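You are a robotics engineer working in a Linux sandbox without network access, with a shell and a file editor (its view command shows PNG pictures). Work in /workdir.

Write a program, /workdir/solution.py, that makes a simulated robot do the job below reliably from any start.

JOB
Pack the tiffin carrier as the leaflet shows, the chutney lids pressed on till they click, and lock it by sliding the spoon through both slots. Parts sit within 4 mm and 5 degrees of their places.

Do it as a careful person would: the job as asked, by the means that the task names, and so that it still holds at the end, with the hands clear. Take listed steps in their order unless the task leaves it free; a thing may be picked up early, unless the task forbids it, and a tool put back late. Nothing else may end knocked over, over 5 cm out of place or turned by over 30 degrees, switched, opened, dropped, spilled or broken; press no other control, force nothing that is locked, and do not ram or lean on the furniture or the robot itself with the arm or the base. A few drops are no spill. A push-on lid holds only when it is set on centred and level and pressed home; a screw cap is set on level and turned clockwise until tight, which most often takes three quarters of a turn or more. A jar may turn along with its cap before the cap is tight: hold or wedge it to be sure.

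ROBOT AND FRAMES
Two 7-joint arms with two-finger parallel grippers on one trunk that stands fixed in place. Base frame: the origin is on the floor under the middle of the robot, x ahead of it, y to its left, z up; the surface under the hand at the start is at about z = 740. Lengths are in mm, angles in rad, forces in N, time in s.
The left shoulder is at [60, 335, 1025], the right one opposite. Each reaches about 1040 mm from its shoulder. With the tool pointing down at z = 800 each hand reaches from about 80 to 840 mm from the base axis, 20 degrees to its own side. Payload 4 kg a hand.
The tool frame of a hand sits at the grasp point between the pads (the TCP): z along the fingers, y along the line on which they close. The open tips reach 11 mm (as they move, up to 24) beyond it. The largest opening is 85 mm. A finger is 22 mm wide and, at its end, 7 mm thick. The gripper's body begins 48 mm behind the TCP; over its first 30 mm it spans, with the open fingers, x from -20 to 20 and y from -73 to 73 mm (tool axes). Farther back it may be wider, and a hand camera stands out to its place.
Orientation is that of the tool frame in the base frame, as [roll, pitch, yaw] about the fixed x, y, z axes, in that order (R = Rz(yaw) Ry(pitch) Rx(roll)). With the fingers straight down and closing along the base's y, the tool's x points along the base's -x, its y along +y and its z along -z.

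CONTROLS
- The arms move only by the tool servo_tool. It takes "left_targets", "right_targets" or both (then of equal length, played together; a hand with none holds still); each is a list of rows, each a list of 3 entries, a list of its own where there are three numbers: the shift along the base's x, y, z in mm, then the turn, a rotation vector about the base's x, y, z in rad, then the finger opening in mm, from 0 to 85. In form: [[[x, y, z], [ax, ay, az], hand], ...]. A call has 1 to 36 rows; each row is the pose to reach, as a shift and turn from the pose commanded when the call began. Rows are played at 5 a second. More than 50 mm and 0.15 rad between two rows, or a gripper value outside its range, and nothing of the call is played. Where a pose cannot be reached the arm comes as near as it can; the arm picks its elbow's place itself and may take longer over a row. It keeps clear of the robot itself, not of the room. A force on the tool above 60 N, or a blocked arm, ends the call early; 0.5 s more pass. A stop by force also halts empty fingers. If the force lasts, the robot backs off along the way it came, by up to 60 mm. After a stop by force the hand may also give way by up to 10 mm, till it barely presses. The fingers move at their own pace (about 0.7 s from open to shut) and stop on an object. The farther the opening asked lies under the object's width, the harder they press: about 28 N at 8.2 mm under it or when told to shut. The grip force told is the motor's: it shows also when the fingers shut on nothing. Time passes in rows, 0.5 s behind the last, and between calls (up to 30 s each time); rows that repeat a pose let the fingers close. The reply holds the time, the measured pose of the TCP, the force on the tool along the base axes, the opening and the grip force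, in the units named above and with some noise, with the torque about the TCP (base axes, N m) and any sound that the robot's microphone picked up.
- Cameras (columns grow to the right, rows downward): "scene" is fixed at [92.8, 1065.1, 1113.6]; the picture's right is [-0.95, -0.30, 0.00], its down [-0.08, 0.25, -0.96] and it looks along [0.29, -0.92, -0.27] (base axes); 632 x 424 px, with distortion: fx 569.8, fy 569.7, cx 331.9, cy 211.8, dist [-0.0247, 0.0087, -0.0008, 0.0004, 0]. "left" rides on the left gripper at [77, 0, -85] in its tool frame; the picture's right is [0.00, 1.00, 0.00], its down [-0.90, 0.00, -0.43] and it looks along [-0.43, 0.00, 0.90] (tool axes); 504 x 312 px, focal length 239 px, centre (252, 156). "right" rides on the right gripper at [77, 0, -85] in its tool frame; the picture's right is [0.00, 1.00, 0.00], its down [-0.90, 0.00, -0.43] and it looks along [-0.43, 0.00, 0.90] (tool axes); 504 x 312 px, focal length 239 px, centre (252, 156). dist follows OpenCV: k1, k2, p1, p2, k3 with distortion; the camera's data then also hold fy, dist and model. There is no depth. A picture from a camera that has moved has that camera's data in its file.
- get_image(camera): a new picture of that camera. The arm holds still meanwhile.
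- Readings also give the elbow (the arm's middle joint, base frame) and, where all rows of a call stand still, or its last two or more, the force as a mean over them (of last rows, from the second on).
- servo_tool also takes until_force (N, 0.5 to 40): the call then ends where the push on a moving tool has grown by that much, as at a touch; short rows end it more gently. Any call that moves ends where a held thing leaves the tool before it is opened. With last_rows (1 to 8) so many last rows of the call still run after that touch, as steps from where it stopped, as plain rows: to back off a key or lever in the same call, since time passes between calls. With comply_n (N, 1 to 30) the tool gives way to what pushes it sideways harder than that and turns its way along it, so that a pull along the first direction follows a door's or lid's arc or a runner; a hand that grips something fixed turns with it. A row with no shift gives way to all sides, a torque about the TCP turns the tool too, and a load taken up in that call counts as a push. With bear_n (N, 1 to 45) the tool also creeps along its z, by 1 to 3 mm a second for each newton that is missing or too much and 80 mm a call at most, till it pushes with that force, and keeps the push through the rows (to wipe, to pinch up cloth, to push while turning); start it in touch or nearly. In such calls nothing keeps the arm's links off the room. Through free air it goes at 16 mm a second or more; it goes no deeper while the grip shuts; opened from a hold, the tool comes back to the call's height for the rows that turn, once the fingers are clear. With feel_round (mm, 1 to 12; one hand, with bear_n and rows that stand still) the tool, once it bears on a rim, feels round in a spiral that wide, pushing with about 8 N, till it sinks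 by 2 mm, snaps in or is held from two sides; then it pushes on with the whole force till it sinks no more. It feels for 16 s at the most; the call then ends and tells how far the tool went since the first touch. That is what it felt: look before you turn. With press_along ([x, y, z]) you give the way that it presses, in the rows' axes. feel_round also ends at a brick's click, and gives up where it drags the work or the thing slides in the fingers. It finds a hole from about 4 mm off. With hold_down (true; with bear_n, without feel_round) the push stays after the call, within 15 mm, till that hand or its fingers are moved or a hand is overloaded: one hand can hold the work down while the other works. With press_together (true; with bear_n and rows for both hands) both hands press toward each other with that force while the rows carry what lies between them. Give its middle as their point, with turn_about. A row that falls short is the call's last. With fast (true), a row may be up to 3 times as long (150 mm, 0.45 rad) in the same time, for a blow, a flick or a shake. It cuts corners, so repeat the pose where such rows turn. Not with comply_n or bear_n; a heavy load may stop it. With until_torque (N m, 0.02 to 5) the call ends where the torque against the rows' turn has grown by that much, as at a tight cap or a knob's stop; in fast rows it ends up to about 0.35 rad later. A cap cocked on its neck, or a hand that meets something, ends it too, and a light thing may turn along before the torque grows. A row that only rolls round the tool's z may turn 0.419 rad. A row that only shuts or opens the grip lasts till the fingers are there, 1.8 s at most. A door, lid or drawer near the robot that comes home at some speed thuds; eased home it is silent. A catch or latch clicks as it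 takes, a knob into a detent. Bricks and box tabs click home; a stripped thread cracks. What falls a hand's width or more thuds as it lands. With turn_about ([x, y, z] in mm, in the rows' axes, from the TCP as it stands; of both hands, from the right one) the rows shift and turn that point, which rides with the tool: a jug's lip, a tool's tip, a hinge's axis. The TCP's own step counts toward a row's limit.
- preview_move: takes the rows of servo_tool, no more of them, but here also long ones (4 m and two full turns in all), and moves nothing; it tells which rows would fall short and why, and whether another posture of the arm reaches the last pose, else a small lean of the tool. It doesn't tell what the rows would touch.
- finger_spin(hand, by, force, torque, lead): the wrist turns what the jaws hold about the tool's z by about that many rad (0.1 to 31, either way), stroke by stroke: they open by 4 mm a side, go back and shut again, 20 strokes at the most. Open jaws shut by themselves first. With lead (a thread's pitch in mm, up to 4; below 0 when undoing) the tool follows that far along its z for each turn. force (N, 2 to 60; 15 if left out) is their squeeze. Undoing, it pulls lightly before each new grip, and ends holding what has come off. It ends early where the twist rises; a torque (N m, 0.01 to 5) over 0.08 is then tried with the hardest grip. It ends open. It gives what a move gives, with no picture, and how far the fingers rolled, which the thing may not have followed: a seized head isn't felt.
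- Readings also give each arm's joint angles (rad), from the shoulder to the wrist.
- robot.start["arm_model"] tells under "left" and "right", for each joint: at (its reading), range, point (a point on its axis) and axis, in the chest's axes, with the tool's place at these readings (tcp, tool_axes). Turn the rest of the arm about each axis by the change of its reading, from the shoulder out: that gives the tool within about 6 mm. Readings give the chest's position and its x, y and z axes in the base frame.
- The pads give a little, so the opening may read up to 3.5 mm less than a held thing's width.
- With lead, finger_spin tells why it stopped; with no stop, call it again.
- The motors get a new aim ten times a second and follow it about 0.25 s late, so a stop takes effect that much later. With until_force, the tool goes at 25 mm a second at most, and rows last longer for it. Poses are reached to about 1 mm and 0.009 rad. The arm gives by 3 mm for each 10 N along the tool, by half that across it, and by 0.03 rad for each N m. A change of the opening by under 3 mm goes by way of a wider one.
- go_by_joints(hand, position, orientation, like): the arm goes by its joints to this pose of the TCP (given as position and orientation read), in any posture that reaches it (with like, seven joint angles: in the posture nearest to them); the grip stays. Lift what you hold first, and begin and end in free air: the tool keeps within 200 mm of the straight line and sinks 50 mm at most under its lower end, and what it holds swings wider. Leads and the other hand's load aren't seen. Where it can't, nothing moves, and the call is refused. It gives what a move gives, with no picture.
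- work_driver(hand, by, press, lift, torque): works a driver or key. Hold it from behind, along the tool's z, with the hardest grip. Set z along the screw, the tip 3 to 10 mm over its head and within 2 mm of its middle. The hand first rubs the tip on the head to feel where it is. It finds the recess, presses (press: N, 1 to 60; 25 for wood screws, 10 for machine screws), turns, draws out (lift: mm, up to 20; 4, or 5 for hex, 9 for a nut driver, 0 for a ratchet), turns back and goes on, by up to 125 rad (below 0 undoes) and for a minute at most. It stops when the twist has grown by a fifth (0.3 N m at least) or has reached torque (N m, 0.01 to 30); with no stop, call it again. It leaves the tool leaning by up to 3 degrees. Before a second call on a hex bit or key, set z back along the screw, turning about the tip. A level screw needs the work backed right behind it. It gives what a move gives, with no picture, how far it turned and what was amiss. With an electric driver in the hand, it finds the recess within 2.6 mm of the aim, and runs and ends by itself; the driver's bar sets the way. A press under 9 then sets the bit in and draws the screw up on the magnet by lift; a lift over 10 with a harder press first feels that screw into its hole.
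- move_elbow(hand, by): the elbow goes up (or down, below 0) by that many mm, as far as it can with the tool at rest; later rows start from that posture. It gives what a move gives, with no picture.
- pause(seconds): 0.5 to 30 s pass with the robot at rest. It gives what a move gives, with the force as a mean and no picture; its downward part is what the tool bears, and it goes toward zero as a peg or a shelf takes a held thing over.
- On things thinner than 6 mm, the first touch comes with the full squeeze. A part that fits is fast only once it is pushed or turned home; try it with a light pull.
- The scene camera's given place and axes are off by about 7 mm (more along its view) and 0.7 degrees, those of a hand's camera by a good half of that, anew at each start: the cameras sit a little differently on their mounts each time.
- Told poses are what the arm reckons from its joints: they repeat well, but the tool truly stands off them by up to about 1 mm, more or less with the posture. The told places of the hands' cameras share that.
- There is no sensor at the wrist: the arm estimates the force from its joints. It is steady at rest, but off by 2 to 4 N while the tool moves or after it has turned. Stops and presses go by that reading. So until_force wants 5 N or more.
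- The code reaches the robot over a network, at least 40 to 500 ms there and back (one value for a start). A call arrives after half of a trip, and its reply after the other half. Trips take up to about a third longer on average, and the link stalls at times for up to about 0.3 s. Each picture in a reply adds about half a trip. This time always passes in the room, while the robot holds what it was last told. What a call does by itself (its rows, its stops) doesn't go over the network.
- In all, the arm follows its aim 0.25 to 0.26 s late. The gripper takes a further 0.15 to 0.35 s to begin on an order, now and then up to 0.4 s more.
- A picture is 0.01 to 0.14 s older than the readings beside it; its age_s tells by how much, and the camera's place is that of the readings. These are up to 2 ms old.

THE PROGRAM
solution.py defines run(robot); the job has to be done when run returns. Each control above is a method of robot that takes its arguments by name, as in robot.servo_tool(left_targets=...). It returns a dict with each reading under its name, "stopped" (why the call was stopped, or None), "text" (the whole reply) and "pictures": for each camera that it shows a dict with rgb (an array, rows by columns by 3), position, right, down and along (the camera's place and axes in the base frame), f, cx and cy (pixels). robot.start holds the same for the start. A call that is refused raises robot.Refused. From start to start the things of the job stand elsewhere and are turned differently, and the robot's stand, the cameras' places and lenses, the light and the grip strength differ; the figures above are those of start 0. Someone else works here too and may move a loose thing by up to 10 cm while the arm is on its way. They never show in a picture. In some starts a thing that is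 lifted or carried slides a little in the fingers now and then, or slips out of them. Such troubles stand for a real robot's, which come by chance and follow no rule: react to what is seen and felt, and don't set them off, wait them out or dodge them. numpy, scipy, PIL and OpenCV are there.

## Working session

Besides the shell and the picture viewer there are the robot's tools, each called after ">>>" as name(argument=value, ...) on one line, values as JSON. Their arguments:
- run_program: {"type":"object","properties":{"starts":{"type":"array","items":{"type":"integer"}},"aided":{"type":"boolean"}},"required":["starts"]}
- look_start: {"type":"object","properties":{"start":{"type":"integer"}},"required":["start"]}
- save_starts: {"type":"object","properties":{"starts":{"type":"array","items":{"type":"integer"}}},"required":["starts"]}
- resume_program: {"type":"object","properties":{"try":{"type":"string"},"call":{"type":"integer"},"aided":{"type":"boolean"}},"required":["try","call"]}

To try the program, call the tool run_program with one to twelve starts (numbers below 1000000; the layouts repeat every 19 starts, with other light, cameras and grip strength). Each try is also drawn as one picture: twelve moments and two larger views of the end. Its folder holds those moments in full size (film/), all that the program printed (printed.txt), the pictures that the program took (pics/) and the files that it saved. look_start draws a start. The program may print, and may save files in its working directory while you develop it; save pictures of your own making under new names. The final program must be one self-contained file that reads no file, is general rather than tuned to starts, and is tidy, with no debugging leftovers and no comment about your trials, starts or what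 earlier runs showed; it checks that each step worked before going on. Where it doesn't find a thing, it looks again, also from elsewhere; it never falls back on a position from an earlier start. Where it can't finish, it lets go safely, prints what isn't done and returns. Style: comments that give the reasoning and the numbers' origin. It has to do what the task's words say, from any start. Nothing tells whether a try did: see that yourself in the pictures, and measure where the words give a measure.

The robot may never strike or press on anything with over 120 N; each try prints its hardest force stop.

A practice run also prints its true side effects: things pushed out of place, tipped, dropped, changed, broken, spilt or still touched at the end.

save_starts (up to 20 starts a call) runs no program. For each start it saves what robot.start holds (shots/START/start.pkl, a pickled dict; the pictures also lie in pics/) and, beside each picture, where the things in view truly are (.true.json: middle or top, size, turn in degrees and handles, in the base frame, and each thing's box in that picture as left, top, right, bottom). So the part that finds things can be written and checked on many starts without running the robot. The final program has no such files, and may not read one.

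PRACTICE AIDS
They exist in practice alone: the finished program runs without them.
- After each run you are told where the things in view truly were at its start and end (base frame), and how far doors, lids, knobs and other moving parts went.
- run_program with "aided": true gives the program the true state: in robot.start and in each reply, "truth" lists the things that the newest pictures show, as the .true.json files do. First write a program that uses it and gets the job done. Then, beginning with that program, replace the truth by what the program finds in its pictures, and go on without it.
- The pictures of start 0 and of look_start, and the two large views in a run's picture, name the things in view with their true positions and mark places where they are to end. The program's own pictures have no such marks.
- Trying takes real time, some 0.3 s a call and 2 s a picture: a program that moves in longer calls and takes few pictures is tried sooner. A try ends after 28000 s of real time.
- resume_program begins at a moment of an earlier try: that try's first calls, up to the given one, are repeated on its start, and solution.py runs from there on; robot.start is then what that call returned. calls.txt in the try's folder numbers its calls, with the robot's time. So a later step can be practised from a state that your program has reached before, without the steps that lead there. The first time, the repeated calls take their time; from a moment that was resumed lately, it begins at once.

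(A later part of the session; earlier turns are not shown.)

```bash
cd /workdir && cat src/d_arm.py src/e_calibrate.py src/f_steel.py src/g_colour.py
```

```text
# ---------------------------------------------------------------- arms

FAST = 220.0  # mm/s through free air
FINGERS_DOWN = np.diag([-1.0, 1.0, -1.0])
UPPER_ARM, FOREARM, WRIST_TO_TCP = 421.0, 314.0, 309.5  # from the arm model
MAST = np.array([-66.0, 0.0, 0.0])  # the pole between the arms, 60 thick


def hand_pose(p, yaw, pitch=0.0, roll=0.0):
    """Fingers down, the camera looking along `yaw`. Pitch swings the tips that way,
    roll swings them along the line on which they close."""
    return Pose(p, turn(Z * yaw) @ turn(-Y * pitch) @ turn(X * roll) @ FINGERS_DOWN)


def aimed(eye, point, yaw):
    """The hand pose that puts the camera at `eye`, looking at a point."""
    along = unit(point - eye)
    swing = turn(unit(np.cross(-Z, along)) * np.arccos(-along[2]))
    hand = Pose(R=swing) @ hand_pose((0, 0, 0), yaw, -CAMERA_TILT)
    return hand + (eye - hand @ MOUNT.p)


def lean_and_yaw(pose):
    """Split a tool orientation into a yaw and a lean (a level turn vector) after it."""
    fingers = pose.R[:, 2]
    lean = unit(np.cross(-Z, fingers)) * np.arccos(np.clip(-fingers[2], -1, 1))
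    return lean, heading(-(turn(-lean) @ pose.R)[:, 0])


def pace(path, speed, turn_speed=0.65):
    """A path as rows 0.2 s apart, easing in and out. A row may span 50 mm and 0.15 rad."""
    places, turns = np.array([pose.p for pose in path]), Rotation.from_matrix([pose.R for pose in path])
    steps = np.maximum(np.linalg.norm(np.diff(places, axis=0), axis=1) / speed,
                       (turns[1:] * turns[:-1].inv()).magnitude() / turn_speed)
    times = np.r_[0, (steps + 1e-6).cumsum()]
    shares = []
    while sum(shares) < times[-1] * 5:  # each call of 36 rows begins and ends at rest
        count = int(np.clip(np.ceil(times[-1] * 5 - sum(shares)) + 2, 3, 36))
        shares += [min(1, (min(row, count - 1 - row) + 0.5) / 2) for row in range(count)]
    at = np.minimum(np.cumsum(shares) / sum(shares), 1) * times[-1]
    return [Pose([np.interp(t, times, column) for column in places.T], R)
            for t, R in zip(at, Slerp(times, turns)(at).as_matrix())]


class Arm:
    def __init__(self, robot, side):
        self.robot, self.side = robot, side
        self.sign = 1 if side == "left" else -1
        self.shoulder = np.array([60.0, 335.0 * self.sign, 1025.0])
        self.mount = MOUNT
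        self.home = hand_pose([380, 520 * self.sign, 1130], np.pi + 0.5 * self.sign)
        self.grip = 85.0
        self.bias = np.zeros(6)
        self.load = self.held = None  # the part in the fingers, and its pose in tool axes
        self.sounds = ""
        self.take_in(robot.start)

    def take_in(self, reply):
        self.reply = reply
        self.sounds += str(reply.get("heard") or "")
        self.read()

    def read(self):
        reply = self.reply
        orientation = Rotation.from_euler("xyz", reply[self.side + "_orientation"]).as_matrix()
        self.pose = Pose(reply[self.side + "_position"] + self.bias[:3], turn(self.bias[3:]) @ orientation)
        self.opening = reply[self.side + "_grip_width"]
        self.force = np.array(reply[self.side + "_wrist_force"])
        self.joints = np.array(reply[self.side + "_joint angles"])

    def wrist(self, pose):
        return pose.p - WRIST_TO_TCP * pose.R[:, 2] - self.shoulder

    def posture(self, pose):
        """Joint angles for a pose, with the elbow straight above the shoulder-wrist line."""
        wrist = self.wrist(pose)
        span, bearing = np.linalg.norm(wrist), heading(wrist)
        elbow = np.arccos(np.clip((span ** 2 - UPPER_ARM ** 2 - FOREARM ** 2) / (2 * UPPER_ARM * FOREARM), -1, 1))
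        shoulder = np.arccos(wrist[2] / span) - np.arctan2(FOREARM * np.sin(elbow), UPPER_ARM + FOREARM * np.cos(elbow))
        forearm = turn(Z * bearing) @ turn(Y * (shoulder + elbow))
        local = forearm.T @ pose.R
        twist, bend = heading(local[:, 2]), np.arccos(np.clip(local[2, 2], -1, 1))
        if abs(twist) > np.pi / 2:
            twist, bend = wrap(twist + np.pi), -bend
        roll = heading((turn(-Y * bend) @ turn(-Z * twist) @ local)[:, 0])
        return np.array([-self.sign * bearing, shoulder, 0, elbow, -self.sign * twist, bend,
                         self.sign * wrap(roll + np.pi)])

    def reaches(self, pose, margin=1.0):
        """Whether the joints stay well inside their ranges (2.53, 2.04 and 3.05 rad)."""
        q = self.posture(pose)
        return (0.3 * margin < q[3] < 2.53 - 0.07 * margin and abs(q[5]) < 2.04 - 0.12 * margin
                and abs(q[6] + q[4] * np.cos(q[5])) < 3.05 - 0.3 * margin
                and apart(self.wrist(pose) + self.shoulder, MAST) > 105)

    def winding(self, pose):
        """The yaw, counted so that it never passes the wrist's dead angle, where the camera
        looks away from the shoulder."""
        bearing = heading(self.wrist(pose))
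        return bearing + (lean_and_yaw(pose)[1] - bearing) % (2 * np.pi)

    def between(self, start, goal, level_load=False):
        """Closely spaced poses on a straight way. With a level load the lean turns with the hand."""
        first, last = lean_and_yaw(start)[0], lean_and_yaw(goal)[0]
        yaw, swing = self.winding(start), self.winding(goal) - self.winding(start)
        count = 2 + int(max(np.linalg.norm(goal.p - start.p) / 15, (np.linalg.norm(last - first) + abs(swing)) / 0.1))
        poses = []
        for s in np.linspace(0, 1, count):
            lean = (turn(Z * level_load * swing * s) @ first * (1 - s)
                    + turn(Z * level_load * swing * (s - 1)) @ last * s)
            poses.append(Pose(start.p + s * (goal.p - start.p), turn(lean) @ turn(Z * (yaw + s * swing)) @ FINGERS_DOWN))
        return poses

    def servo(self, poses, **options):
        """Play poses as rows. Returns why the call was stopped, or None."""
        rows = [[(pose.p - self.pose.p).tolist(), turn_vector(pose.R @ self.pose.R.T).tolist(), float(self.grip)]
                for pose in poses]
        self.take_in(self.robot.servo_tool(**{self.side + "_targets": rows}, **options))
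        if self.load and (self.opening < self.grip + 1 or "left the tool" in (self.reply["stopped"] or "")):
            raise Trouble(f"the {self.load.name} slipped out of the fingers")
        return self.reply["stopped"]

    def follow(self, path, speed):
        """Go through free air; anything that keeps the hand from its goal is Trouble."""
        poses = pace(path, speed)
        for first in range(0, len(poses), 36):
            part = poses[first:first + 36]
            stopped = self.servo(part)
            miss = part[-1].inv @ self.pose
            if stopped or np.linalg.norm(miss.p) > 5 or np.linalg.norm(turn_vector(miss.R)) > 0.04:
                raise Trouble(f"the {self.side} hand did not get there: {stopped or 'it fell short'}")

    def move(self, goal, speed=100.0):
        self.follow(self.between(self.pose, goal), speed)

    def feel_to(self, goal, force=7.0, near=2.0):
        """Go gently till the hand gets there or meets something. Returns the way that is left.

        The force is off by up to 4 N on the move, so a stop counts only when it comes twice
        at one place, or `near` the goal.
        """
        stop = np.inf
        while True:
            poses = pace([self.pose, goal], 24.0)
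            stopped = self.servo(poses[:36], until_force=force)
            left = np.linalg.norm(goal.p - self.pose.p)
            if left < near or left > stop - 1.5 or not stopped and len(poses) <= 36:
                return left
            stop = left

    def feel_in(self, goal, near, shifts):
        """Lower a part to within `near` of its seat; if it catches on an edge, try it a little to the side."""
        for tries, shift in enumerate([0 * Z, *shifts]):
            if tries:
                self.move(self.pose + 3 * Z)
                self.move(Pose([*(goal.p + shift)[:2], self.pose.p[2]], goal.R))
            left = self.feel_to(goal + shift, near=near)
            if left < near:
                return
        raise Trouble(f"the {self.load.name} caught {left:.0f} mm above its seat")

        self.grip = np.clip(opening, 0, 85)
        self.servo([self.pose])

    def unwind(self, pose):
        """Go by the joints to the plain elbow-up posture that `posture` assumes."""
        self.take_in(self.robot.go_by_joints(
            hand=self.side, position=pose.p.tolist(), like=self.posture(pose).tolist(),
            orientation=Rotation.from_matrix(pose.R).as_euler("xyz").tolist()))

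    def raise_elbow(self):
        """Over many moves the elbow wanders to the side, where `reaches` no longer holds."""
        if abs(self.joints[2]) > 0.5:
            self.take_in(self.robot.move_elbow(hand=self.side, by=200))

    def settle(self):
        self.take_in(self.robot.pause(seconds=0.5))

    def look(self):
        """A picture at rest: the hand still drifts by about 1 mm as a move ends.

        The camera's told place is steadier than the TCP reading and differs from it by
        about 1 mm, so the readings are brought to agree with it.
        """
        self.settle()
        view = View(self.robot.get_image(camera=self.side)["pictures"][self.side], self.opening, self.mount)
        self.bias += 0.3 * np.r_[view.tool.p - self.pose.p, turn_vector(view.tool.R @ self.pose.R.T)]
        self.read()
        return view


# ---------------------------------------------------------------- camera calibration

def leaflet_pose(foot_x, yaw, lean=30 * DEG):
    """The leaning sheet: x is its normal, y runs along its foot, z up its face."""
    return Pose([foot_x, 150, TABLE], turn(Z * yaw) @ turn(Y * lean))


def sheet_points(sheet, cells, pitch):
    """Base frame places of the cells of a flattened picture of the sheet."""
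    return sheet @ (cells[..., :1] * pitch * Y - 450 * Y + cells[..., 1:] * pitch * Z)


def flatten(view, sheet, pitch):
    """The sheet's plane as seen square on, evened in brightness, and which part of it shows."""
    cells = np.dstack(np.meshgrid(np.arange(900 // pitch), np.arange(300 // pitch)))
    points = sheet_points(sheet, cells, pitch)
    grey = cv2.GaussianBlur(sample(view.rgb.mean(2), view.project(points)), (0, 0), 1)
    mean = cv2.GaussianBlur(grey, (0, 0), 12 / pitch)
    shown = cv2.erode(view.sees(points).astype(np.uint8), np.ones((9, 9)), borderValue=0)
    return np.clip((grey - mean) / (mean + 10), -0.5, 0.5), shown


def find_leaflet(views):
    """The plane on which the print looks the same from all views."""
    def agreement(sheet):
        flats = [flatten(view, sheet, 4) for view in views]
        return sum((a * b)[m & n > 0].sum() / np.sqrt((a * a)[m & n > 0].sum() * (b * b)[m & n > 0].sum() + 100)
                   for (a, m), (b, n) in itertools.combinations(flats, 2))

    foot = max(range(450, 850, 12), key=lambda x: agreement(leaflet_pose(x, 0)))
    return max((leaflet_pose(foot + dx, yaw * DEG) for dx in (-12, -6, 0, 6, 12) for yaw in range(-6, 7, 3)),
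               key=agreement)


def match_print(views, sheet, far):
    """Corners of the print seen in two views: (view, pixels, view, pixels) for each pair."""
    pitch, window, matches = 1.5, (17, 17), []
    flats = [flatten(view, sheet, pitch) for view in views]
    flats = [(view, (128 + 250 * flat).astype(np.uint8), shown) for view, (flat, shown) in zip(views, flats)]
    for (one, a, m), (two, b, n) in itertools.combinations(flats, 2):
        corners = cv2.goodFeaturesToTrack(a, 60, 0.05, 12, mask=cv2.erode(m & n, np.ones((11, 11))))
        if corners is None:
            continue
        corners = corners.reshape(-1, 2)
        moved = cv2.calcOpticalFlowPyrLK(a, b, corners, None, winSize=window, maxLevel=2 if far else 1)[0]
        good = np.array([np.linalg.norm(p - q) < (15 if far else 3) and cv2.matchTemplate(
            cv2.getRectSubPix(a, window, p), cv2.getRectSubPix(b, window, q), cv2.TM_CCOEFF_NORMED)[0, 0] > 0.9
            for p, q in zip(corners, moved)])
        if good.sum() > 3:
            matches.append((one, one.project(sheet_points(sheet, corners[good], pitch)),
                            two, two.project(sheet_points(sheet, moved[good], pitch))))
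    return matches


def pad_edges(opening):
    """The pads' clearest edges; their rounded corners stand back by 1.3 mm."""
    half, tip = opening / 2, tip_reach(opening)
    return mirrored([line((9.7, half + 1.5, tip - 1.3), (9.7, half + 5.5, tip - 1.3), 0.5),
                     line((-6, half, tip), (6, half, tip)),
                     line((-10.7, half, tip - 25), (-10.7, half, tip - 6)),
                     line((11, half + 6.7, tip - 13), (11, half + 6.7, tip - 5)),
                     line((11, half + 2, tip - 37.2), (11, half + 6, tip - 37.2), 1)], Y)


def calibrate(views, sheet):
    """The camera's true mount, and the leaflet's plane.

    The stated mount is off by several mm and half a degree. The print, seen as the hand
    turns, fixes the camera's axes; the pads in its picture fix its place on the hand.
    """
    slack = np.array([4, 4, 6, 0.01, 0.01, 0.01, 20, 0.002, 0.05])
    state = np.zeros(9)
    pads = pad_edges(np.mean([view.opening for view in views]))

    def unpack(state):
        s = state * slack
        return MOUNT.nudged(s[:6]), sheet.nudged([s[6], 0, 0, 0, s[7], s[8]])

    def errors(state):
        mount, plane = unpack(state)
        for view in views:
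            view.camera = view.tool @ mount
        misses = np.concatenate([one.on_plane(a, plane.p, plane.R[:, 0]) - two.on_plane(b, plane.p, plane.R[:, 0])
                                 for one, a, two, b in matches]) @ plane.R[:, 1:]
        pad_misses = ((views[0].project(views[0].tool @ pads[:, 0]) - pad_pixels) * normals).sum(1)
        return np.r_[misses.ravel() / 2, pad_misses * pad_weight, state]

    for reach, pad_weight in ((12, 0.2), (6, 0.6), (3, 2), (2, 2)):
        mount, plane = unpack(state)
        for view in views:
            view.remount(mount)
        matches = match_print(views, plane, far=reach > 6)
        if sum(len(match[1]) for match in matches) < 30:
            raise Trouble("the leaflet's print can't be made out")
        pixels, normals = views[0].outline(views[0].tool @ pads)
        gaps = np.median([view.find_edges(pixels, normals, reach)[0] for view in views], axis=0)
        pad_pixels = pixels + normals * gaps[:, None]
        state = least_squares(errors, state, loss="soft_l1", f_scale=0.3).x
    mount, plane = unpack(state)
    for view in views:
        view.remount(mount)
    return mount, plane


# ---------------------------------------------------------------- the steel parts

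# Sizes measured on the parts. Each has its origin under its middle and x through its lugs.
TIN_RADIUS, TIN_WALL, TIN_HEIGHT, TIN_FLOOR, DIVIDER_TOP = 68.0, 1.7, 56.0, 6.0, 23.0
TIN_BORE = 64.0  # as the fingers feel it
KNOB_RADIUS, KNOB_TOP, COVER_TOP = 17.5, 22.0, 6.0
UPRIGHT_IN, UPRIGHT_OUT, UPRIGHT_HALF, UPRIGHT_TOP = 70.0, 73.0, 13.0, 210.0
SLOT_Z, SLOT_HALF_WIDTH, SLOT_HALF_HEIGHT = 190.0, 7.75, 3.85
SPOON_TIP = -112.5
TRAY = TABLE + 4.0

DIVIDERS = {  # end points, from above
    "red": [(level(k * 60 * DEG) * 3, level(k * 60 * DEG) * 65) for k in range(6)],
    "yellow": [(-65 * Y, 65 * Y)] + [(-57 * X + y * Y, 57 * X + y * Y) for y in (-32.5, 32.5)],
    "green": [],
}


def lug_edges(z):
    return mirrored([line((69, 15, z), (80, 15, z), 1.5), line((68, 20, z), (80, 20, z), 1.5),
                     line((80, 15, z), (80, 20, z), 1.5)], X, Y)


def fittings_model(colour):
    """The dividers or rings inside a tin, by which the three tins differ."""
    inside = [line(a, b, 5) + DIVIDER_TOP * Z + side * np.cross(Z, unit(b - a))
              for a, b in DIVIDERS[colour] for side in (-0.8, 0.8)]
    inside = np.concatenate(inside or [ring(radius, 14.5, 4) + x * X for x in (-32, 32) for radius in (24.5, 27.5)])

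    def model(eye):
        points = inside[:, 0]
        at_rim = points + (eye - points) * ((TIN_HEIGHT - points[:, 2:]) / (eye[2] - points[:, 2:]))
        return inside[apart(at_rim, 0) < TIN_RADIUS - 4]
    return model


def tin_model(colour):
    fittings = fittings_model(colour)
    outside = [ring(TIN_RADIUS, TIN_HEIGHT, 5), ring(TIN_RADIUS - TIN_WALL, TIN_HEIGHT, 5), lug_edges(51)]
    return lambda eye: np.concatenate(outside + [fittings(eye)])


def cover_model(eye):
    return np.concatenate([ring(TIN_RADIUS, COVER_TOP), ring(KNOB_RADIUS, KNOB_TOP), lug_edges(COVER_TOP)])


def upright_edges(eye, bottom):
    """Outline and slot of the face that each upright turns to the camera."""
    edges = []
    for side in (-1, 1):
        x = side * (UPRIGHT_IN if side * eye[0] < UPRIGHT_IN else UPRIGHT_OUT)
        low, high = SLOT_Z - SLOT_HALF_HEIGHT, SLOT_Z + SLOT_HALF_HEIGHT
        edges += [line((x, UPRIGHT_HALF, bottom), (x, UPRIGHT_HALF, 196), 3),
                  line((x, UPRIGHT_HALF, 197), (x, 4, UPRIGHT_TOP)),
                  line((x, SLOT_HALF_WIDTH, low), (x, SLOT_HALF_WIDTH, high))]
        edges += [line((x, 0, z), (x, y, z)) for y, z in ((4, UPRIGHT_TOP), (7, low), (7, high))]
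    return mirrored(edges, Y)


def frame_model(eye):
    base = ring(72.5, 6.0)
    return np.concatenate([base[abs(base[:, 0, 1]) > UPRIGHT_HALF], upright_edges(eye, 12)])


def closed_carrier_model(cover):
    """What shows from the side above the tins; `cover` is the lid's pose in the frame."""
    knob = silhouette(np.concatenate([ring(KNOB_RADIUS, z, 1.5)[:, 0] for z in (COVER_TOP + 2, KNOB_TOP)]))
    return lambda eye: np.concatenate([upright_edges(eye, 172), cover @ knob(cover.inv @ eye),
                                       cover @ ring(TIN_RADIUS, COVER_TOP, 8)])


def spoon_model(eye):
    """The spoon's outline; its origin is the middle of its bar's thickness, x points to the bowl."""
    bowl = ring(20, 0) * [23 / 20, 16 / 20, 1] + 89.5 * X
    bar = mirrored([line((-104, 5.5, 0), (66, 5.5, 0), 4), line((SPOON_TIP, 3, 0), (-105, 5.5, 0)),
                    line((SPOON_TIP, 0, 0), (SPOON_TIP, 3, 0), 1)], Y)
    # The outline follows the bar's lower edge on the camera's side, else its upper edge.
    bar[..., 2] = np.where(bar[..., 1] * (eye[1] - bar[..., 1]) > 0, -1.5, 1.5)
    return np.concatenate([bar, bowl[bowl[:, 0, 0] > 69]])


def tray_rim(half_x, half_y):
    """The top of a tray's rim: 3 mm thick, 12 high, its corners rounded by 15."""
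    edges = []
    for inset in (0, 3):
        corner = ring(15 - inset, 12)
        edges += [line((half_x - inset, 0, 12), (half_x - inset, half_y - 15, 12), 3),
                  line((0, half_y - inset, 12), (half_x - 15, half_y - inset, 12), 3),
                  corner[(corner[:, 0, :2] > 0).all(1)] + [half_x - 15, half_y - 15, 0]]
    return mirrored(edges, X, Y)


def white_tray_fittings():
    """The tops of the two egg cradles and the two spoon rests."""
    cradle = mirrored([line((x, 13, 15), (x, 33, 15)) for x in (23, 26)]
                      + [line((0, y, 15), (26, y, 15)) for y in (30, 33)], X, Y)
    rest = mirrored([line((0, 4, 14), (14, 4, 14)), line((14, 0, 14), (14, 4, 14))], X, Y)
    return np.concatenate([cradle + [x, -95, 0] for x in (-91.5, -21.5)] + [rest + [113, y, 0] for y in (-45, 83)])


def find_anywhere(views, edges, count):
    """The likeliest places on the table for a level outline."""
    places = np.dstack(np.meshgrid(np.arange(100, 860, 2), np.arange(-620, 860, 2), 0)).astype(float)
    cells = (edges[:, 0, 1::-1] / 2).round().astype(int)
    half = abs(cells).max()
    score = np.zeros(places.shape[:2], np.float32)
    for view in views:
        nx, ny = view.outline(edges + view.camera.p * [1, 1, 0])[1].T
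        template = np.zeros((2 * half + 1, 2 * half + 1, 2), np.float32)
        np.add.at(template, tuple(cells.T + half), np.c_[nx * nx - ny * ny, 2 * nx * ny])
        seen = sample(view.edge_map(1.5), view.project(places + edges[0, 0, 2] * Z))
        score = np.maximum(score, sum(cv2.filter2D(seen[..., k], -1, template[..., k]) for k in (0, 1)))
    peaks = score == cv2.dilate(score, np.ones((41, 41)))
    return places[peaks][np.argsort(-score[peaks])[:count]]


# ---------------------------------------------------------------- the coloured parts

TINTS = {"pakoda": (0.42, 0.5), "egg": (0.31, 0.17), "red": (0.75, -0.05), "green": (-0.54, 0.32)}
POT_RADIUS, POT_HEIGHT, CAP_RADIUS, CAP_HEIGHT = 22.4, 32.0, 26.0, 10.0
# All pakodas have the same lumps; this hull was fitted to their outlines from all sides.
PAKODA_LUMPS = np.array([
    (-4.4, 6.9, 0), (-10.6, -9.2, 0.4), (-13.8, -0.9, 1.2), (-9.3, -11.4, 2.5), (-14.4, -3.9, 2.6),
    (13.3, 4.8, 3.5), (13.4, -7.9, 3.8), (-1.2, -14, 4.2), (-12.7, -9.2, 4.4), (9, -13.8, 5),
    (-16.3, 2.3, 5.5), (-2.2, 13.3, 6.4), (-10.8, 10, 7.2), (3.6, -15, 8.4), (8.1, -14.5, 8.5),
    (7.4, 14, 9), (-7.8, -12.9, 9.4), (16.5, -3.6, 10.2), (9.4, 12.4, 10.8), (11.1, -13, 11.1),
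    (16.3, 2.5, 11.3), (15.8, -6.5, 11.9), (-5.2, 13.3, 12.2), (1.7, 14.3, 12.6), (-13.2, 8.2, 12.6),
    (-15.5, -2.5, 12.8), (-9.5, -9.7, 15), (15.3, 2.4, 15.6), (-13.8, 2.6, 15.8), (-8, 10.4, 16.8),
    (1.2, 12.6, 17.1), (4.5, -11.5, 18.4), (7.5, -8.3, 20), (7.9, 5.9, 20.2), (8.8, -4.1, 20.9),
    (1.8, -9.7, 21.1)])


def lathe(*profile):
    """Points on a round thing, given (radius, z) pairs."""
    return np.concatenate([ring(radius, z)[:, 0] for radius, z in profile])


def pakoda_surface():
    """To the fingers a pakoda is a smooth dome, 24 high on a foot of 34 by 30."""
    return lathe(*[(15 * np.cos(a), 24 * np.sin(a)) for a in np.linspace(0, 1.4, 6)]) * [17 / 15, 1, 1]


def egg_surface():
    """Its origin is its middle, x runs to its pointed end."""
    along, around = np.meshgrid(np.linspace(0, np.pi, 25), np.linspace(0, 2 * np.pi, 24, endpoint=False))
    radius = 21 * np.sin(along) * (1 - 0.08 * np.cos(along))
    return np.dstack([27.4 * np.cos(along), radius * np.cos(around), radius * np.sin(around)]).reshape(-1, 3)


def find_patches(views, tint, z, smallest, largest):
    """Middles of the patches of a tint, seen on a level plane, whose radius lies in this range."""
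    places = np.dstack(np.meshgrid(np.arange(120, 860, 2), np.arange(-620, 760, 2), z)).astype(float)
    amount = sum(sample(view.tinted(tint).rgb[..., 0] * view.clear, view.project(places)) for view in views)
    count = sum(view.sees(places).astype(int) for view in views)
    mask = (amount > 50 * np.maximum(count, 1)).astype(np.uint8)
    outlines, family = cv2.findContours(mask, cv2.RETR_CCOMP, cv2.CHAIN_APPROX_SIMPLE)
    for k, outline in enumerate(outlines):  # a highlight makes a hole
        if family[0, k, 3] >= 0 and cv2.contourArea(outline) < 500:
            cv2.drawContours(mask, outlines, k, 1, -1)
    radius = 2 * cv2.GaussianBlur(cv2.distanceTransform(mask, cv2.DIST_L2, 5), (0, 0), 1)
    peaks = (radius == cv2.dilate(radius, np.ones((19, 19)))) & (radius > smallest) & (radius < largest)
    return places[peaks]
```

```bash
cd /workdir && cat src/h_parts.py src/i_bench.py src/j_plan.py
```

```text
# ---------------------------------------------------------------- the parts and how to hold them

ROUND = np.inf
Grip = namedtuple("Grip", "cost hand width")  # `hand` is the tool's pose in the part's axes


def pinch(point, width, bite, yaw, pitch=0.0, roll=0.0, cost=0.0, aside=None):
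    """A grip on a point with the pads' lowest corner `bite` below it. The point lies `aside`
    of the pads' middle; if they lean, then toward that corner."""
    if aside is None:
        aside = np.clip(15 * pitch, -6, 6)
    depth = (bite - abs(np.sin(pitch)) * (11 - np.sign(pitch) * aside)) / np.cos(pitch)
    hand = hand_pose(point, yaw, pitch, roll) @ Pose([-aside, 0, depth - tip_reach(width)])
    return Grip(cost + (pitch / (18 * DEG)) ** 2 + (roll / (7 * DEG)) ** 2, hand, width)


def angles(limit, step):
    return np.arange(-limit, limit + 1, step) * DEG


def tin_grips():
    """By the wall, a quarter turn from the lugs, so that the hand clears the uprights."""
    wall = (TIN_RADIUS + TIN_BORE) / 2
    return [pinch((0, y, TIN_HEIGHT - 12), TIN_RADIUS - TIN_BORE, 16, yaw, pitch, cost=10 * abs(pitch), aside=0)
            for y in (-wall, wall) for yaw in (0, np.pi) for pitch in angles(20, 10)]


def pakoda_grips():
    """At its foot, since higher up the dome is squeezed out of the fingers. Inside the tin's
    wall they only fit across its short side, or nearly; the other grips are for setting it aside."""
    skews = [(skew, 7, (-4, 0, 4)) for skew in angles(16, 8)]
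    skews += [(skew * DEG, 14, (0,)) for skew in (-75, -60, -45, -30, 30, 45, 60, 75, 90)]
    return [pinch(7 * Z, 2 * np.hypot(15 * np.cos(skew), 17 * np.sin(skew)), 4.5, side + skew, pitch, aside=aside,
                  cost=min(3, (skew / (10 * DEG)) ** 2) + abs(aside - 8 * pitch) / 4)
            for side in (0, np.pi) for skew, step, asides in skews for pitch in angles(42, step) for aside in asides]


def pakoda_nudges():
    """By the crown, which stands above the dividers. The pads' lower edges meet the dome."""
    def width(pitch, aside):
        edge = 18.5 + (11 - np.sign(pitch) * aside) * abs(np.sin(pitch))
        return 30 * np.sqrt(1 - edge ** 2 / (24 ** 2 + (17 * np.tan(pitch)) ** 2))

    return [pinch(21 * Z, width(pitch, aside), 2.5, side + skew, pitch, aside=aside,
                  cost=abs(skew) + abs(aside - 8 * pitch) / 2)
            for side in (0, np.pi) for skew in angles(30, 15) for pitch in angles(35, 7) for aside in (-3, 0, 3)]


def egg_grips(bite):
    """End to end, or nearly: beside an egg the tin has no room for a finger."""
    return [pinch((0, 0, 0), 2 * np.hypot(20.5 * np.sin(skew), 27 * np.cos(skew)), bite, side + skew, pitch, roll,
                  (skew / (20 * DEG)) ** 2)
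            for side in (-np.pi / 2, np.pi / 2) for skew in angles(80, 10) for pitch in angles(24, 8)
            for roll in angles(10, 5) if abs(skew) < 45 * DEG or not roll]


def spoon_grips():
    """Close to the bowl, so that the tip gets through both slots before the fingers meet the
    upright. There a rest leaves room only for a corner of the pads. The shallow grip is for
    a spoon that lies flat."""
    ways = [(67.5, 7.5, 30, 0), (67.5, 6.5, 25, 5), (67.5, 5.3, 20, 10), (67.5, 4.3, 15, 20), (54, 2.5, 0, 40)]
    return [pinch(x * X, 11, bite, yaw, side * lean * DEG, aside=side * 11 * np.sign(lean), cost=cost + 4 * yaw)
            for x, bite, lean, cost in ways for yaw, side in ((0, -1), (np.pi, 1))]


def round_grips(radius, z, bite, most_pitch):
    return [pinch(z * Z, 2 * radius, bite, 0, pitch, cost=8 * abs(pitch)) for pitch in angles(most_pitch, 8)]


class Part:
    """One loose thing: its looks, its shape, the ways to hold it and where it was last seen.

    `turns` is the number of yaws in which it looks the same.
    `squeeze` is how far under its width the fingers are told to close (8.2 mm give 28 N).
    """

    def __init__(self, name, surface, turns, grips=(), model=None, tint=None, squeeze=10.0, nudges=()):
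        self.name, self.surface, self.turns, self.squeeze = name, surface, turns, squeeze
        self.model, self.tint = model or silhouette(surface), TINTS.get(tint)
        self.grips, self.nudges = (sorted(ways, key=lambda grip: grip.cost) for ways in (grips, nudges or grips))
        self.spins = [Pose.flat((0, 0, 0), yaw) for yaw in (angles(180, 15)[1:] if turns == ROUND else [0])]
        self.radius = apart(surface, 0).max()
        self.bottom, self.top = surface[:, 2].min(), surface[:, 2].max()
        self.least_score = 0.4 if tint else 0.15
        self.dips = [0.0]  # the slopes of its x axis at which it can lie
        self.finger_floor = 0.0  # of a tin: how deep the fingers may go in it
        self.failed_grips = []
        self.pose = None
        self.places = None  # once it is in a tin: the poses that it may have there, in the tin's axes

    def shown_in(self, views, pose):
        """Those of the views that would show most of it at this pose, prepared for its tint."""
        views = [view for view in views if view.sees(pose @ self.surface[::7]).mean() > 0.3]
        return [view.tinted(self.tint) for view in views] if self.tint else views

    def sight(self, views, guess, span, sweep, rise=0.2, dip=0.001):
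        """Search within `span` and `sweep` of a guess, then refine. Returns pose and score."""
        views = self.shown_in(views, guess)
        if not views:
            return guess, 0.0
        step = 2.0
        sweep = min(sweep, np.pi / self.turns)
        yaws = np.linspace(-sweep, sweep, 1 + 2 * int(np.ceil(sweep * self.radius / (1.6 * step))))
        pose = search_edges(views, self.model, guess, span, step, yaws)[0]
        return self.refine(views, pose, [4, 4, rise, 0.001, dip, 0.001 if self.turns == ROUND else 0.1])

    def refine(self, views, guess, slack):
        pose = fit_edges(views, self.model, guess, slack)
        return pose, search_edges(views, self.model, pose, 0, 1.0, blur=1.0)[1]

    def sight_held(self, view, guess):
        """Like `sight`, between the fingers, where it may have slid down. They shade a coloured
        part, so its plain edges count too."""
        views = [view, view.tinted(self.tint)] if self.tint else [view]
        slid = max((search_edges(views, self.model, guess + -way * Z, 0 if self.tint else 3, 1.5)
                    for way in np.arange(0, 28, 1.5)), key=score_of)[0]
        if self.model is spoon_model:  # too thin for its size to tell its height
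            return self.refine(views, guess, [0.05, 0.5, 0.05, 1e-4, 1e-4, 0.02])
        if not self.tint:
            return self.refine(views, slid, [3, 3, 3, 0.05, 0.05, 0.05])
        # A small part's size tells its distance poorly, so height and place are not both left free.
        return max(self.refine(views, slid, [0.05, 0.05, 3, 0.001, 0.001, 0.001]),
                   self.refine(views, guess, [3, 3, 0.05, 0.001, 0.001, 0.001]), key=score_of)


def make_frame():
    heights = np.arange(6, UPRIGHT_TOP + 1, 4.0)
    halves = np.interp(heights, [197, UPRIGHT_TOP], [UPRIGHT_HALF, 4])
    uprights = [(x, half * share, z) for z, half in zip(heights, halves)
                for share in (0, 0.5, 1) for x in (UPRIGHT_IN, UPRIGHT_OUT)]
    surface = np.concatenate([np.unique(mirrored([uprights], X, Y), axis=0), lathe((72.5, 8))])
    return Part("frame", surface, 2, model=frame_model)


def make_tin(colour):
    wall = lathe(*[(TIN_BORE, z) for z in (26, 36, 46, TIN_HEIGHT)],
                 *[(TIN_RADIUS, z) for z in (0, 14, 28, 42, TIN_HEIGHT)])
    tin = Part(colour + " tin", np.concatenate([wall, lug_edges(51)[::2, 0]]), 2, tin_grips(), tin_model(colour))
    tin.finger_floor = DIVIDER_TOP + 1 if DIVIDERS[colour] else 0.0
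    return tin


def make_cover():
    surface = np.concatenate([lathe((TIN_RADIUS, 0), (TIN_RADIUS, COVER_TOP), (KNOB_RADIUS, KNOB_TOP)),
                              lug_edges(COVER_TOP)[::2, 0]])
    grips = [pinch(15 * Z, 2 * KNOB_RADIUS, 6, yaw, pitch) for yaw in angles(180, 30)[1:] for pitch in angles(16, 8)]
    return Part("tiffin lid", surface, 2, grips, cover_model)


def make_pakoda():
    return Part("pakoda", pakoda_surface(), 1, pakoda_grips(), silhouette(PAKODA_LUMPS), "pakoda", 8, pakoda_nudges())


def make_egg():
    egg = Part("egg", egg_surface(), 1, egg_grips(6), tint="egg", squeeze=8, nudges=egg_grips(1.5))
    egg.dips = [2 * DEG, 20 * DEG]
    return egg


def make_pot(colour):
    surface = lathe((20.5, 0), (22.1, 2.5), (22.2, 12), (22.3, 22), (POT_RADIUS, POT_HEIGHT))
    return Part(colour + " pot", surface, ROUND, round_grips(POT_RADIUS, 23, 8, 24), tint=colour)


def make_cap(colour):
    surface = lathe((CAP_RADIUS, 0), (CAP_RADIUS, 5), (CAP_RADIUS, CAP_HEIGHT))
    return Part(colour + " pot lid", surface, ROUND, round_grips(CAP_RADIUS, 6, 4.5, 16), tint=colour)


def make_spoon():
    outline = spoon_model(100 * Z)[:, 0] * [1, 1, 0]
    return Part("spoon", np.concatenate([outline + 3 * Z, outline - 3 * Z]), 1, spoon_grips(), spoon_model)


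# ---------------------------------------------------------------- what stands where

WHITE_TRAY, RED_TRAY = (138, 148), (154, 174)  # half sizes
TO_THE_RIGHT = -np.pi / 2
CELL = 5.0  # of the height map


class Bench:
    """The things on the table, as last seen."""

    def __init__(self):
        self.frame, self.cover, self.spoon = make_frame(), make_cover(), make_spoon()
        self.tins = {colour: make_tin(colour) for colour in DIVIDERS}
        self.pakodas = [copy.copy(pakoda) for pakoda in [make_pakoda()] * 6]
        self.eggs = [copy.copy(egg) for egg in [make_egg()] * 2]
        self.pots = {colour: make_pot(colour) for colour in ("green", "red")}
        self.caps = {colour: make_cap(colour) for colour in self.pots}
        self.loose = [*self.tins.values(), self.cover, self.spoon, *self.pakodas, *self.eggs,
                      *self.pots.values(), *self.caps.values()]
        self.packed = [self.frame]
        self.top = self.frame  # the uppermost steel part in the frame
        self.trays = {}
        self.fixed = np.zeros((0, 3))

    def obstacles(self, *without):
        parts = [part for part in self.loose + self.packed if part.pose and part not in without]
        return np.concatenate([self.fixed] + [part.pose @ part.surface for part in parts])

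    def floor(self, p):
        on_tray = any((abs(pose.inv @ p)[:2] < size).all() for size, pose in self.trays.items())
        return TRAY if on_tray else TABLE

    def resting(self, part, pose):
        return Pose.flat([*pose.p[:2], self.floor(pose.p) - part.bottom], pose.yaw)

    def over_dividers(self, hand, opening):
        """A hand pose, raised so far that the fingers clear the dividers of the uppermost tin."""
        return hand + max(0, self.top.pose.p[2] + self.top.finger_floor - lowest(hand, opening)) * Z

    def heights(self, load=None, berth=0, more=None):
        """A function that tells how high things stand within 20 mm of given points.
        The frame counts as a pillar of radius `berth`."""
        def cells(points):
            return tuple(np.clip((points[:, :2] + [200, 900]) / CELL, 0, [259, 379]).astype(int).T)

        points = self.obstacles(load) if more is None else np.concatenate([self.obstacles(load), more])
        if berth and self.frame.pose:
            pillar = lathe(*[(radius, UPRIGHT_TOP) for radius in range(10, berth, 20)])
            points = np.concatenate([points, self.frame.pose @ pillar])
        grid = np.full((260, 380), TRAY + TIN_HEIGHT)  # as high as a tin, should one have been moved
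        np.maximum.at(grid, cells(points), points[:, 2])
        grid = cv2.dilate(grid, np.ones((9, 9)))
        return lambda points: grid[cells(points)]

    def note_trays(self, views):
        for size in (WHITE_TRAY, RED_TRAY):
            rim = tray_rim(*size)
            fittings = white_tray_fittings() if size == WHITE_TRAY else rim[:0]
            edges = np.concatenate([rim, fittings])
            surface = np.concatenate([edges, tray_rim(*np.add(size, 2)), tray_rim(*np.add(size, -2))])[:, 0]
            tray = Part("tray", surface, 1, model=lambda eye: edges[::5])
            guesses = [Pose.flat(p + TABLE * Z, yaw) for yaw in angles(4, 4)
                       for p in find_anywhere(views, Pose.flat(TABLE * Z, yaw) @ rim, 1)]
            self.trays[size] = max((tray.sight(views, guess, 6, 2 * DEG) for guess in guesses), key=score_of)[0]
            self.fixed = np.concatenate([self.fixed, self.trays[size] @ tray.surface])

    def note_leaflet(self, views, sheet):
        """The sheet is 460 wide, and stands where the views agree on what its plane shows."""
        pitch = 4
        flats = [flatten(view, sheet, pitch) for view in views]
        agreement = sum((a * b * m * n)[:60].sum(0) for (a, m), (b, n) in itertools.combinations(flats, 2))
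        agreement = np.minimum(agreement / np.percentile(agreement, 70), 1)
        first = np.convolve(agreement, np.ones(460 // pitch), "valid").argmax()
        cells = np.dstack(np.meshgrid(np.arange(first - 6, first + 460 // pitch + 6, 2), np.arange(0, 78, 2)))
        self.fixed = np.concatenate([self.fixed, sheet_points(sheet, cells, pitch).reshape(-1, 3)])

    def note_all(self, views):
        self.note_steel(views)
        self.note_spoon(views)
        self.note_coloured(views)

    def note_steel(self, views):
        """Find the frame with what is packed in it, and the tins and lid that are still loose."""
        def sightings(part, z):
            radius, height = rims.get(part, (TIN_RADIUS - TIN_WALL / 2, TIN_HEIGHT))
            places = find_anywhere(views, ring(radius, z + height), 6)
            return [part.sight(views, Pose(p + z * Z), 4, np.pi) for p in places]

        def with_marks(part, model, found):
            """The rims look alike, so what sets a part apart counts once more."""
            return [(pose, score and score + search_edges(part.shown_in(views, pose), model, pose, 2, 1)[1])
                    for pose, score in found]

        rims = {self.frame: (72.5, 6), self.cover: (TIN_RADIUS, COVER_TOP)}
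        rise = self.top.pose.p[2] - TABLE if self.top.pose else 0
        stacks = with_marks(self.top, lambda eye: self.bare_uprights(eye) - rise * Z, sightings(self.top, TABLE + rise))
        self.shift_stack(max(stacks, key=score_of)[0])
        marks = {tin: fittings_model(colour) for colour, tin in self.tins.items()}
        marks[self.cover] = lambda eye: ring(KNOB_RADIUS, KNOB_TOP)
        found = {part: [(pose, score * (apart(pose.p, self.frame.pose.p) > 120))
                        for pose, score in with_marks(part, model, sightings(part, TRAY))]
                 for part, model in marks.items() if part in self.loose}
        choices = [choice for choice in itertools.product(*found.values())
                   if all(apart(a.p, b.p) > 100 for (a, _), (b, _) in itertools.combinations(choice, 2))]
        for part, (pose, _) in zip(found, max(choices, key=lambda choice: sum(map(score_of, choice)), default=())):
            part.pose = facing(self.resting(part, pose), TO_THE_RIGHT)

    def bare_uprights(self, eye):
        covered = 12 if self.top is self.frame else self.top.pose.p[2] - TABLE + self.top.top
        return upright_edges(eye, min(covered, 172))

    def note_spoon(self, views):
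        if self.spoon in self.loose:
            on_rests = self.trays[WHITE_TRAY] @ Pose.flat((113, 0, 17), -np.pi / 2)
            self.spoon.pose = self.spoon.sight(views, on_rests, 4, 2 * DEG)[0]

    def sightings(self, part, views, z):
        """Everything in the views that could be this coloured part standing at about this height."""
        found = []
        middle = z + (part.top - part.bottom) / 2
        for p in find_patches(views, part.tint, middle, 0.45 * part.radius, 1.3 * part.radius):
            pose, score = part.sight(views, Pose([*p[:2], z - part.bottom]), 8, np.pi, rise=2)
            inside = pose @ ring(0.55 * part.radius, 0.75 * part.top)[:, 0]
            seen = np.concatenate([sample(view.chroma, view.project(inside))[view.sees(inside)] for view in views])
            if score > 0.4 and len(seen):
                seen = seen[np.argsort(np.linalg.norm(seen, axis=1))[len(seen) // 2:]].mean(0)
                if min([*TINTS.values(), (0.08, 0.04)], key=lambda tint: apart(seen, tint)) == part.tint:
                    found.append((pose, score))
        return found

    def note_coloured(self, views):
        """Give each loose coloured part the best sighting that no other part explains better."""
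        parts = [part for part in self.loose if part.tint]
        found = [(score, name, pose) for name, part in {part.name: part for part in parts}.items()
                 for pose, score in self.sightings(part, views, TABLE + 2)
                 if apart(pose.p, self.frame.pose.p) > TIN_RADIUS + 10]
        for part in parts:
            part.pose = None
        for score, name, pose in sorted(found, key=lambda entry: -entry[0]):
            waiting = [part for part in parts if part.name == name and not part.pose]
            if waiting and all(apart(part.pose.p, pose.p) > 22 for part in parts if part.pose):
                waiting[0].pose = self.resting(waiting[0], pose)

    def note_packed(self, part):
        self.loose.remove(part)
        self.packed.append(part)

    def shift_stack(self, pose):
        """The uppermost steel part was seen at this pose; all that is packed went with it."""
        pose = Pose.flat([*pose.p[:2], self.top.pose.p[2] if self.top.pose else TABLE], pose.yaw)
        if self.top.pose:
            pose = facing(pose, self.top.pose.yaw)
            shift = pose @ self.top.pose.inv
            for part in self.packed:
                part.pose = shift @ part.pose
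        self.top.pose = pose

    def note_stack(self, views, span=8):
        """Bring the frame and its contents up to date from close views."""
        pose, score = self.top.sight(views, self.top.pose, span, span / 100, rise=1)
        if score < self.top.least_score:
            raise Trouble("the frame is not where it was")
        self.shift_stack(pose)
        if self.top is not self.frame:
            self.frame.pose = fit_edges(views, self.bare_uprights, self.frame.pose, [0.5, 0.5, 0.01, 1e-4, 1e-4, 0.007])


def facing(pose, yaw):
    """Of a pose and its twin half a turn away, the one that is nearer to this yaw."""
    return pose @ Pose.flat((0, 0, 0), np.pi * (abs(wrap(pose.yaw - yaw)) > np.pi / 2))


# ---------------------------------------------------------------- planning

HOVER = 50.0  # the last look is taken this far above a grip or a place

# `take` is the hand's pose in the part's axes, `goal` the part's pose where it is let go.
Plan = namedtuple("Plan", "cost arm grip take goal")


def crowding(arm, hand, width, obstacles, lift):
    """The cost of a hand pose: 0 with room to spare, infinite if blocked or out of reach."""
    if not (arm.reaches(hand) and arm.reaches(hand + lift * Z)):
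        return np.inf
    room = clearance(hand, width + 5, obstacles)
    return 24 / room - 2 if room > 0.8 else np.inf


def nearby(points, p):
    return points[apart(points, p) < 120 + 0.9 * (points[:, 2] - TABLE)]


def ways_to_take(arm, part, pose, grip, obstacles):
    """(cost, hand pose in the part's axes) for each way to apply a grip."""
    floor = TABLE if pose.p[2] + part.bottom < TRAY - 2 else TRAY
    if lowest(pose @ grip.hand, grip.width) < floor:
        return [(np.inf, grip.hand)]
    distrust = sum(12 * np.exp(-np.linalg.norm(turn_vector(grip.hand.R @ failed.hand.R.T)) / 0.3)
                   for failed in part.failed_grips)
    takes = [spin @ grip.hand for spin in part.spins]
    return [(distrust + crowding(arm, pose @ take, grip.width, obstacles, HOVER + 20), take) for take in takes]


def ways_to_put(arm, part, grips, places, obstacles, finger_floor=0.0):
    """For each grip that serves: its cost, the grip, and its (cost, part pose) choices.

    The fingers stay above `finger_floor`; the part drops what is then left of the way.
    """
    obstacles, found = nearby(obstacles, places[0].p), []
    lift = max(obstacles[apart(obstacles, places[0].p) < 120, 2].max(initial=0) + 30 - places[0].p[2], HOVER + 20)
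    for grip in grips:
        if found and grip.cost > min(entry[0] for entry in found) + 12:
            break
        drop = max(0, finger_floor - lowest(places[0] @ grip.hand, grip.width))
        goals = [place @ spin + drop * Z for place in places for spin in part.spins]
        goals = [(crowding(arm, goal @ grip.hand, grip.width, obstacles, lift), goal) for goal in goals]
        goals = [(grip.cost + cost + drop, goal) for cost, goal in goals if cost < np.inf]
        if goals:
            found.append((min(cost for cost, _ in goals), grip, goals))
    return sorted(found, key=lambda entry: entry[0])


def plan_transfer(arm, part, pose, puts, obstacles):
    """The cheapest way for one arm to take the part at `pose` to one of `puts`."""
    obstacles = nearby(obstacles, pose.p)
    best = Plan(np.inf, arm, None, None, None)
    for least, grip, goals in puts:
        if least >= best.cost:
            break
        takes = [(cost, take, arm.winding(pose @ take))
                 for cost, take in ways_to_take(arm, part, pose, grip, obstacles) if least + cost < best.cost]
        for put_cost, goal in goals if takes else ():
            winding = arm.winding(goal @ grip.hand)
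            for take_cost, take, first_winding in takes:
                cost = take_cost + put_cost + 0.3 * abs(winding - first_winding)
                if cost < best.cost:
                    best = Plan(cost, arm, grip, take, goal @ grip.hand @ take.inv)
    return best


def best_transfer(part, pose, puts, obstacles):
    return min((plan_transfer(arm, part, pose, puts[arm], obstacles) for arm in puts), key=lambda plan: plan.cost)


def free_spots(bench, part, count=4):
    """Roomy places on the white tray, which lies between the arms."""
    spots = bench.trays[WHITE_TRAY] @ [(x, y, 4) for x in range(-90, 91, 10) for y in range(-100, 101, 10)]
    obstacles = bench.obstacles(part)
    room = np.array([apart(obstacles, spot).min() for spot in spots])
    for _ in range(count):
        spot = spots[room.argmax()]
        if room.max() > part.radius + 8:
            yield np.array([*spot[:2], TRAY - part.bottom])
        room[apart(spots, spot) < 45] = 0


def easy_grips(arm, part, obstacles, count=20):
    obstacles = nearby(obstacles, part.pose.p)
    costs = [grip.cost + min(cost for cost, _ in ways_to_take(arm, part, part.pose, grip, obstacles))
             for grip in part.grips]
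    return [part.grips[k] for k in sorted(np.argsort(costs)[:count]) if costs[k] < np.inf]


def plan_move(bench, part, puts):
    """The next transfer of a part: straight to its place if one arm can do that with ease,
    else to a free spot from where it can be gripped anew."""
    obstacles = bench.obstacles(part)
    best = best_transfer(part, part.pose, puts, obstacles)
    direct, detour = True, 6.0
    easiest = min((put[0][0] for put in puts.values() if put), default=np.inf)
    if best.cost > easiest + detour and part.tint:
        total = best.cost
        grips = {arm: easy_grips(arm, part, obstacles) for arm in puts}
        yaws = [0] if part.turns == ROUND else angles(180, 45)[1:]
        for spot, yaw in itertools.product(free_spots(bench, part), yaws):
            pose = Pose.flat(spot, yaw)
            aside = {arm: ways_to_put(arm, part, grips[arm], [pose], obstacles) for arm in puts}
            plan = best_transfer(part, part.pose, aside, obstacles)
            if plan.cost + detour + easiest < total - 0.5:
                cost = plan.cost + detour + best_transfer(part, pose, puts, obstacles).cost
                if cost < total:
                    best, total, direct = plan, cost, False
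    if best.cost == np.inf:
        raise Trouble(f"no way to grip and place the {part.name}")
    return best, direct
```

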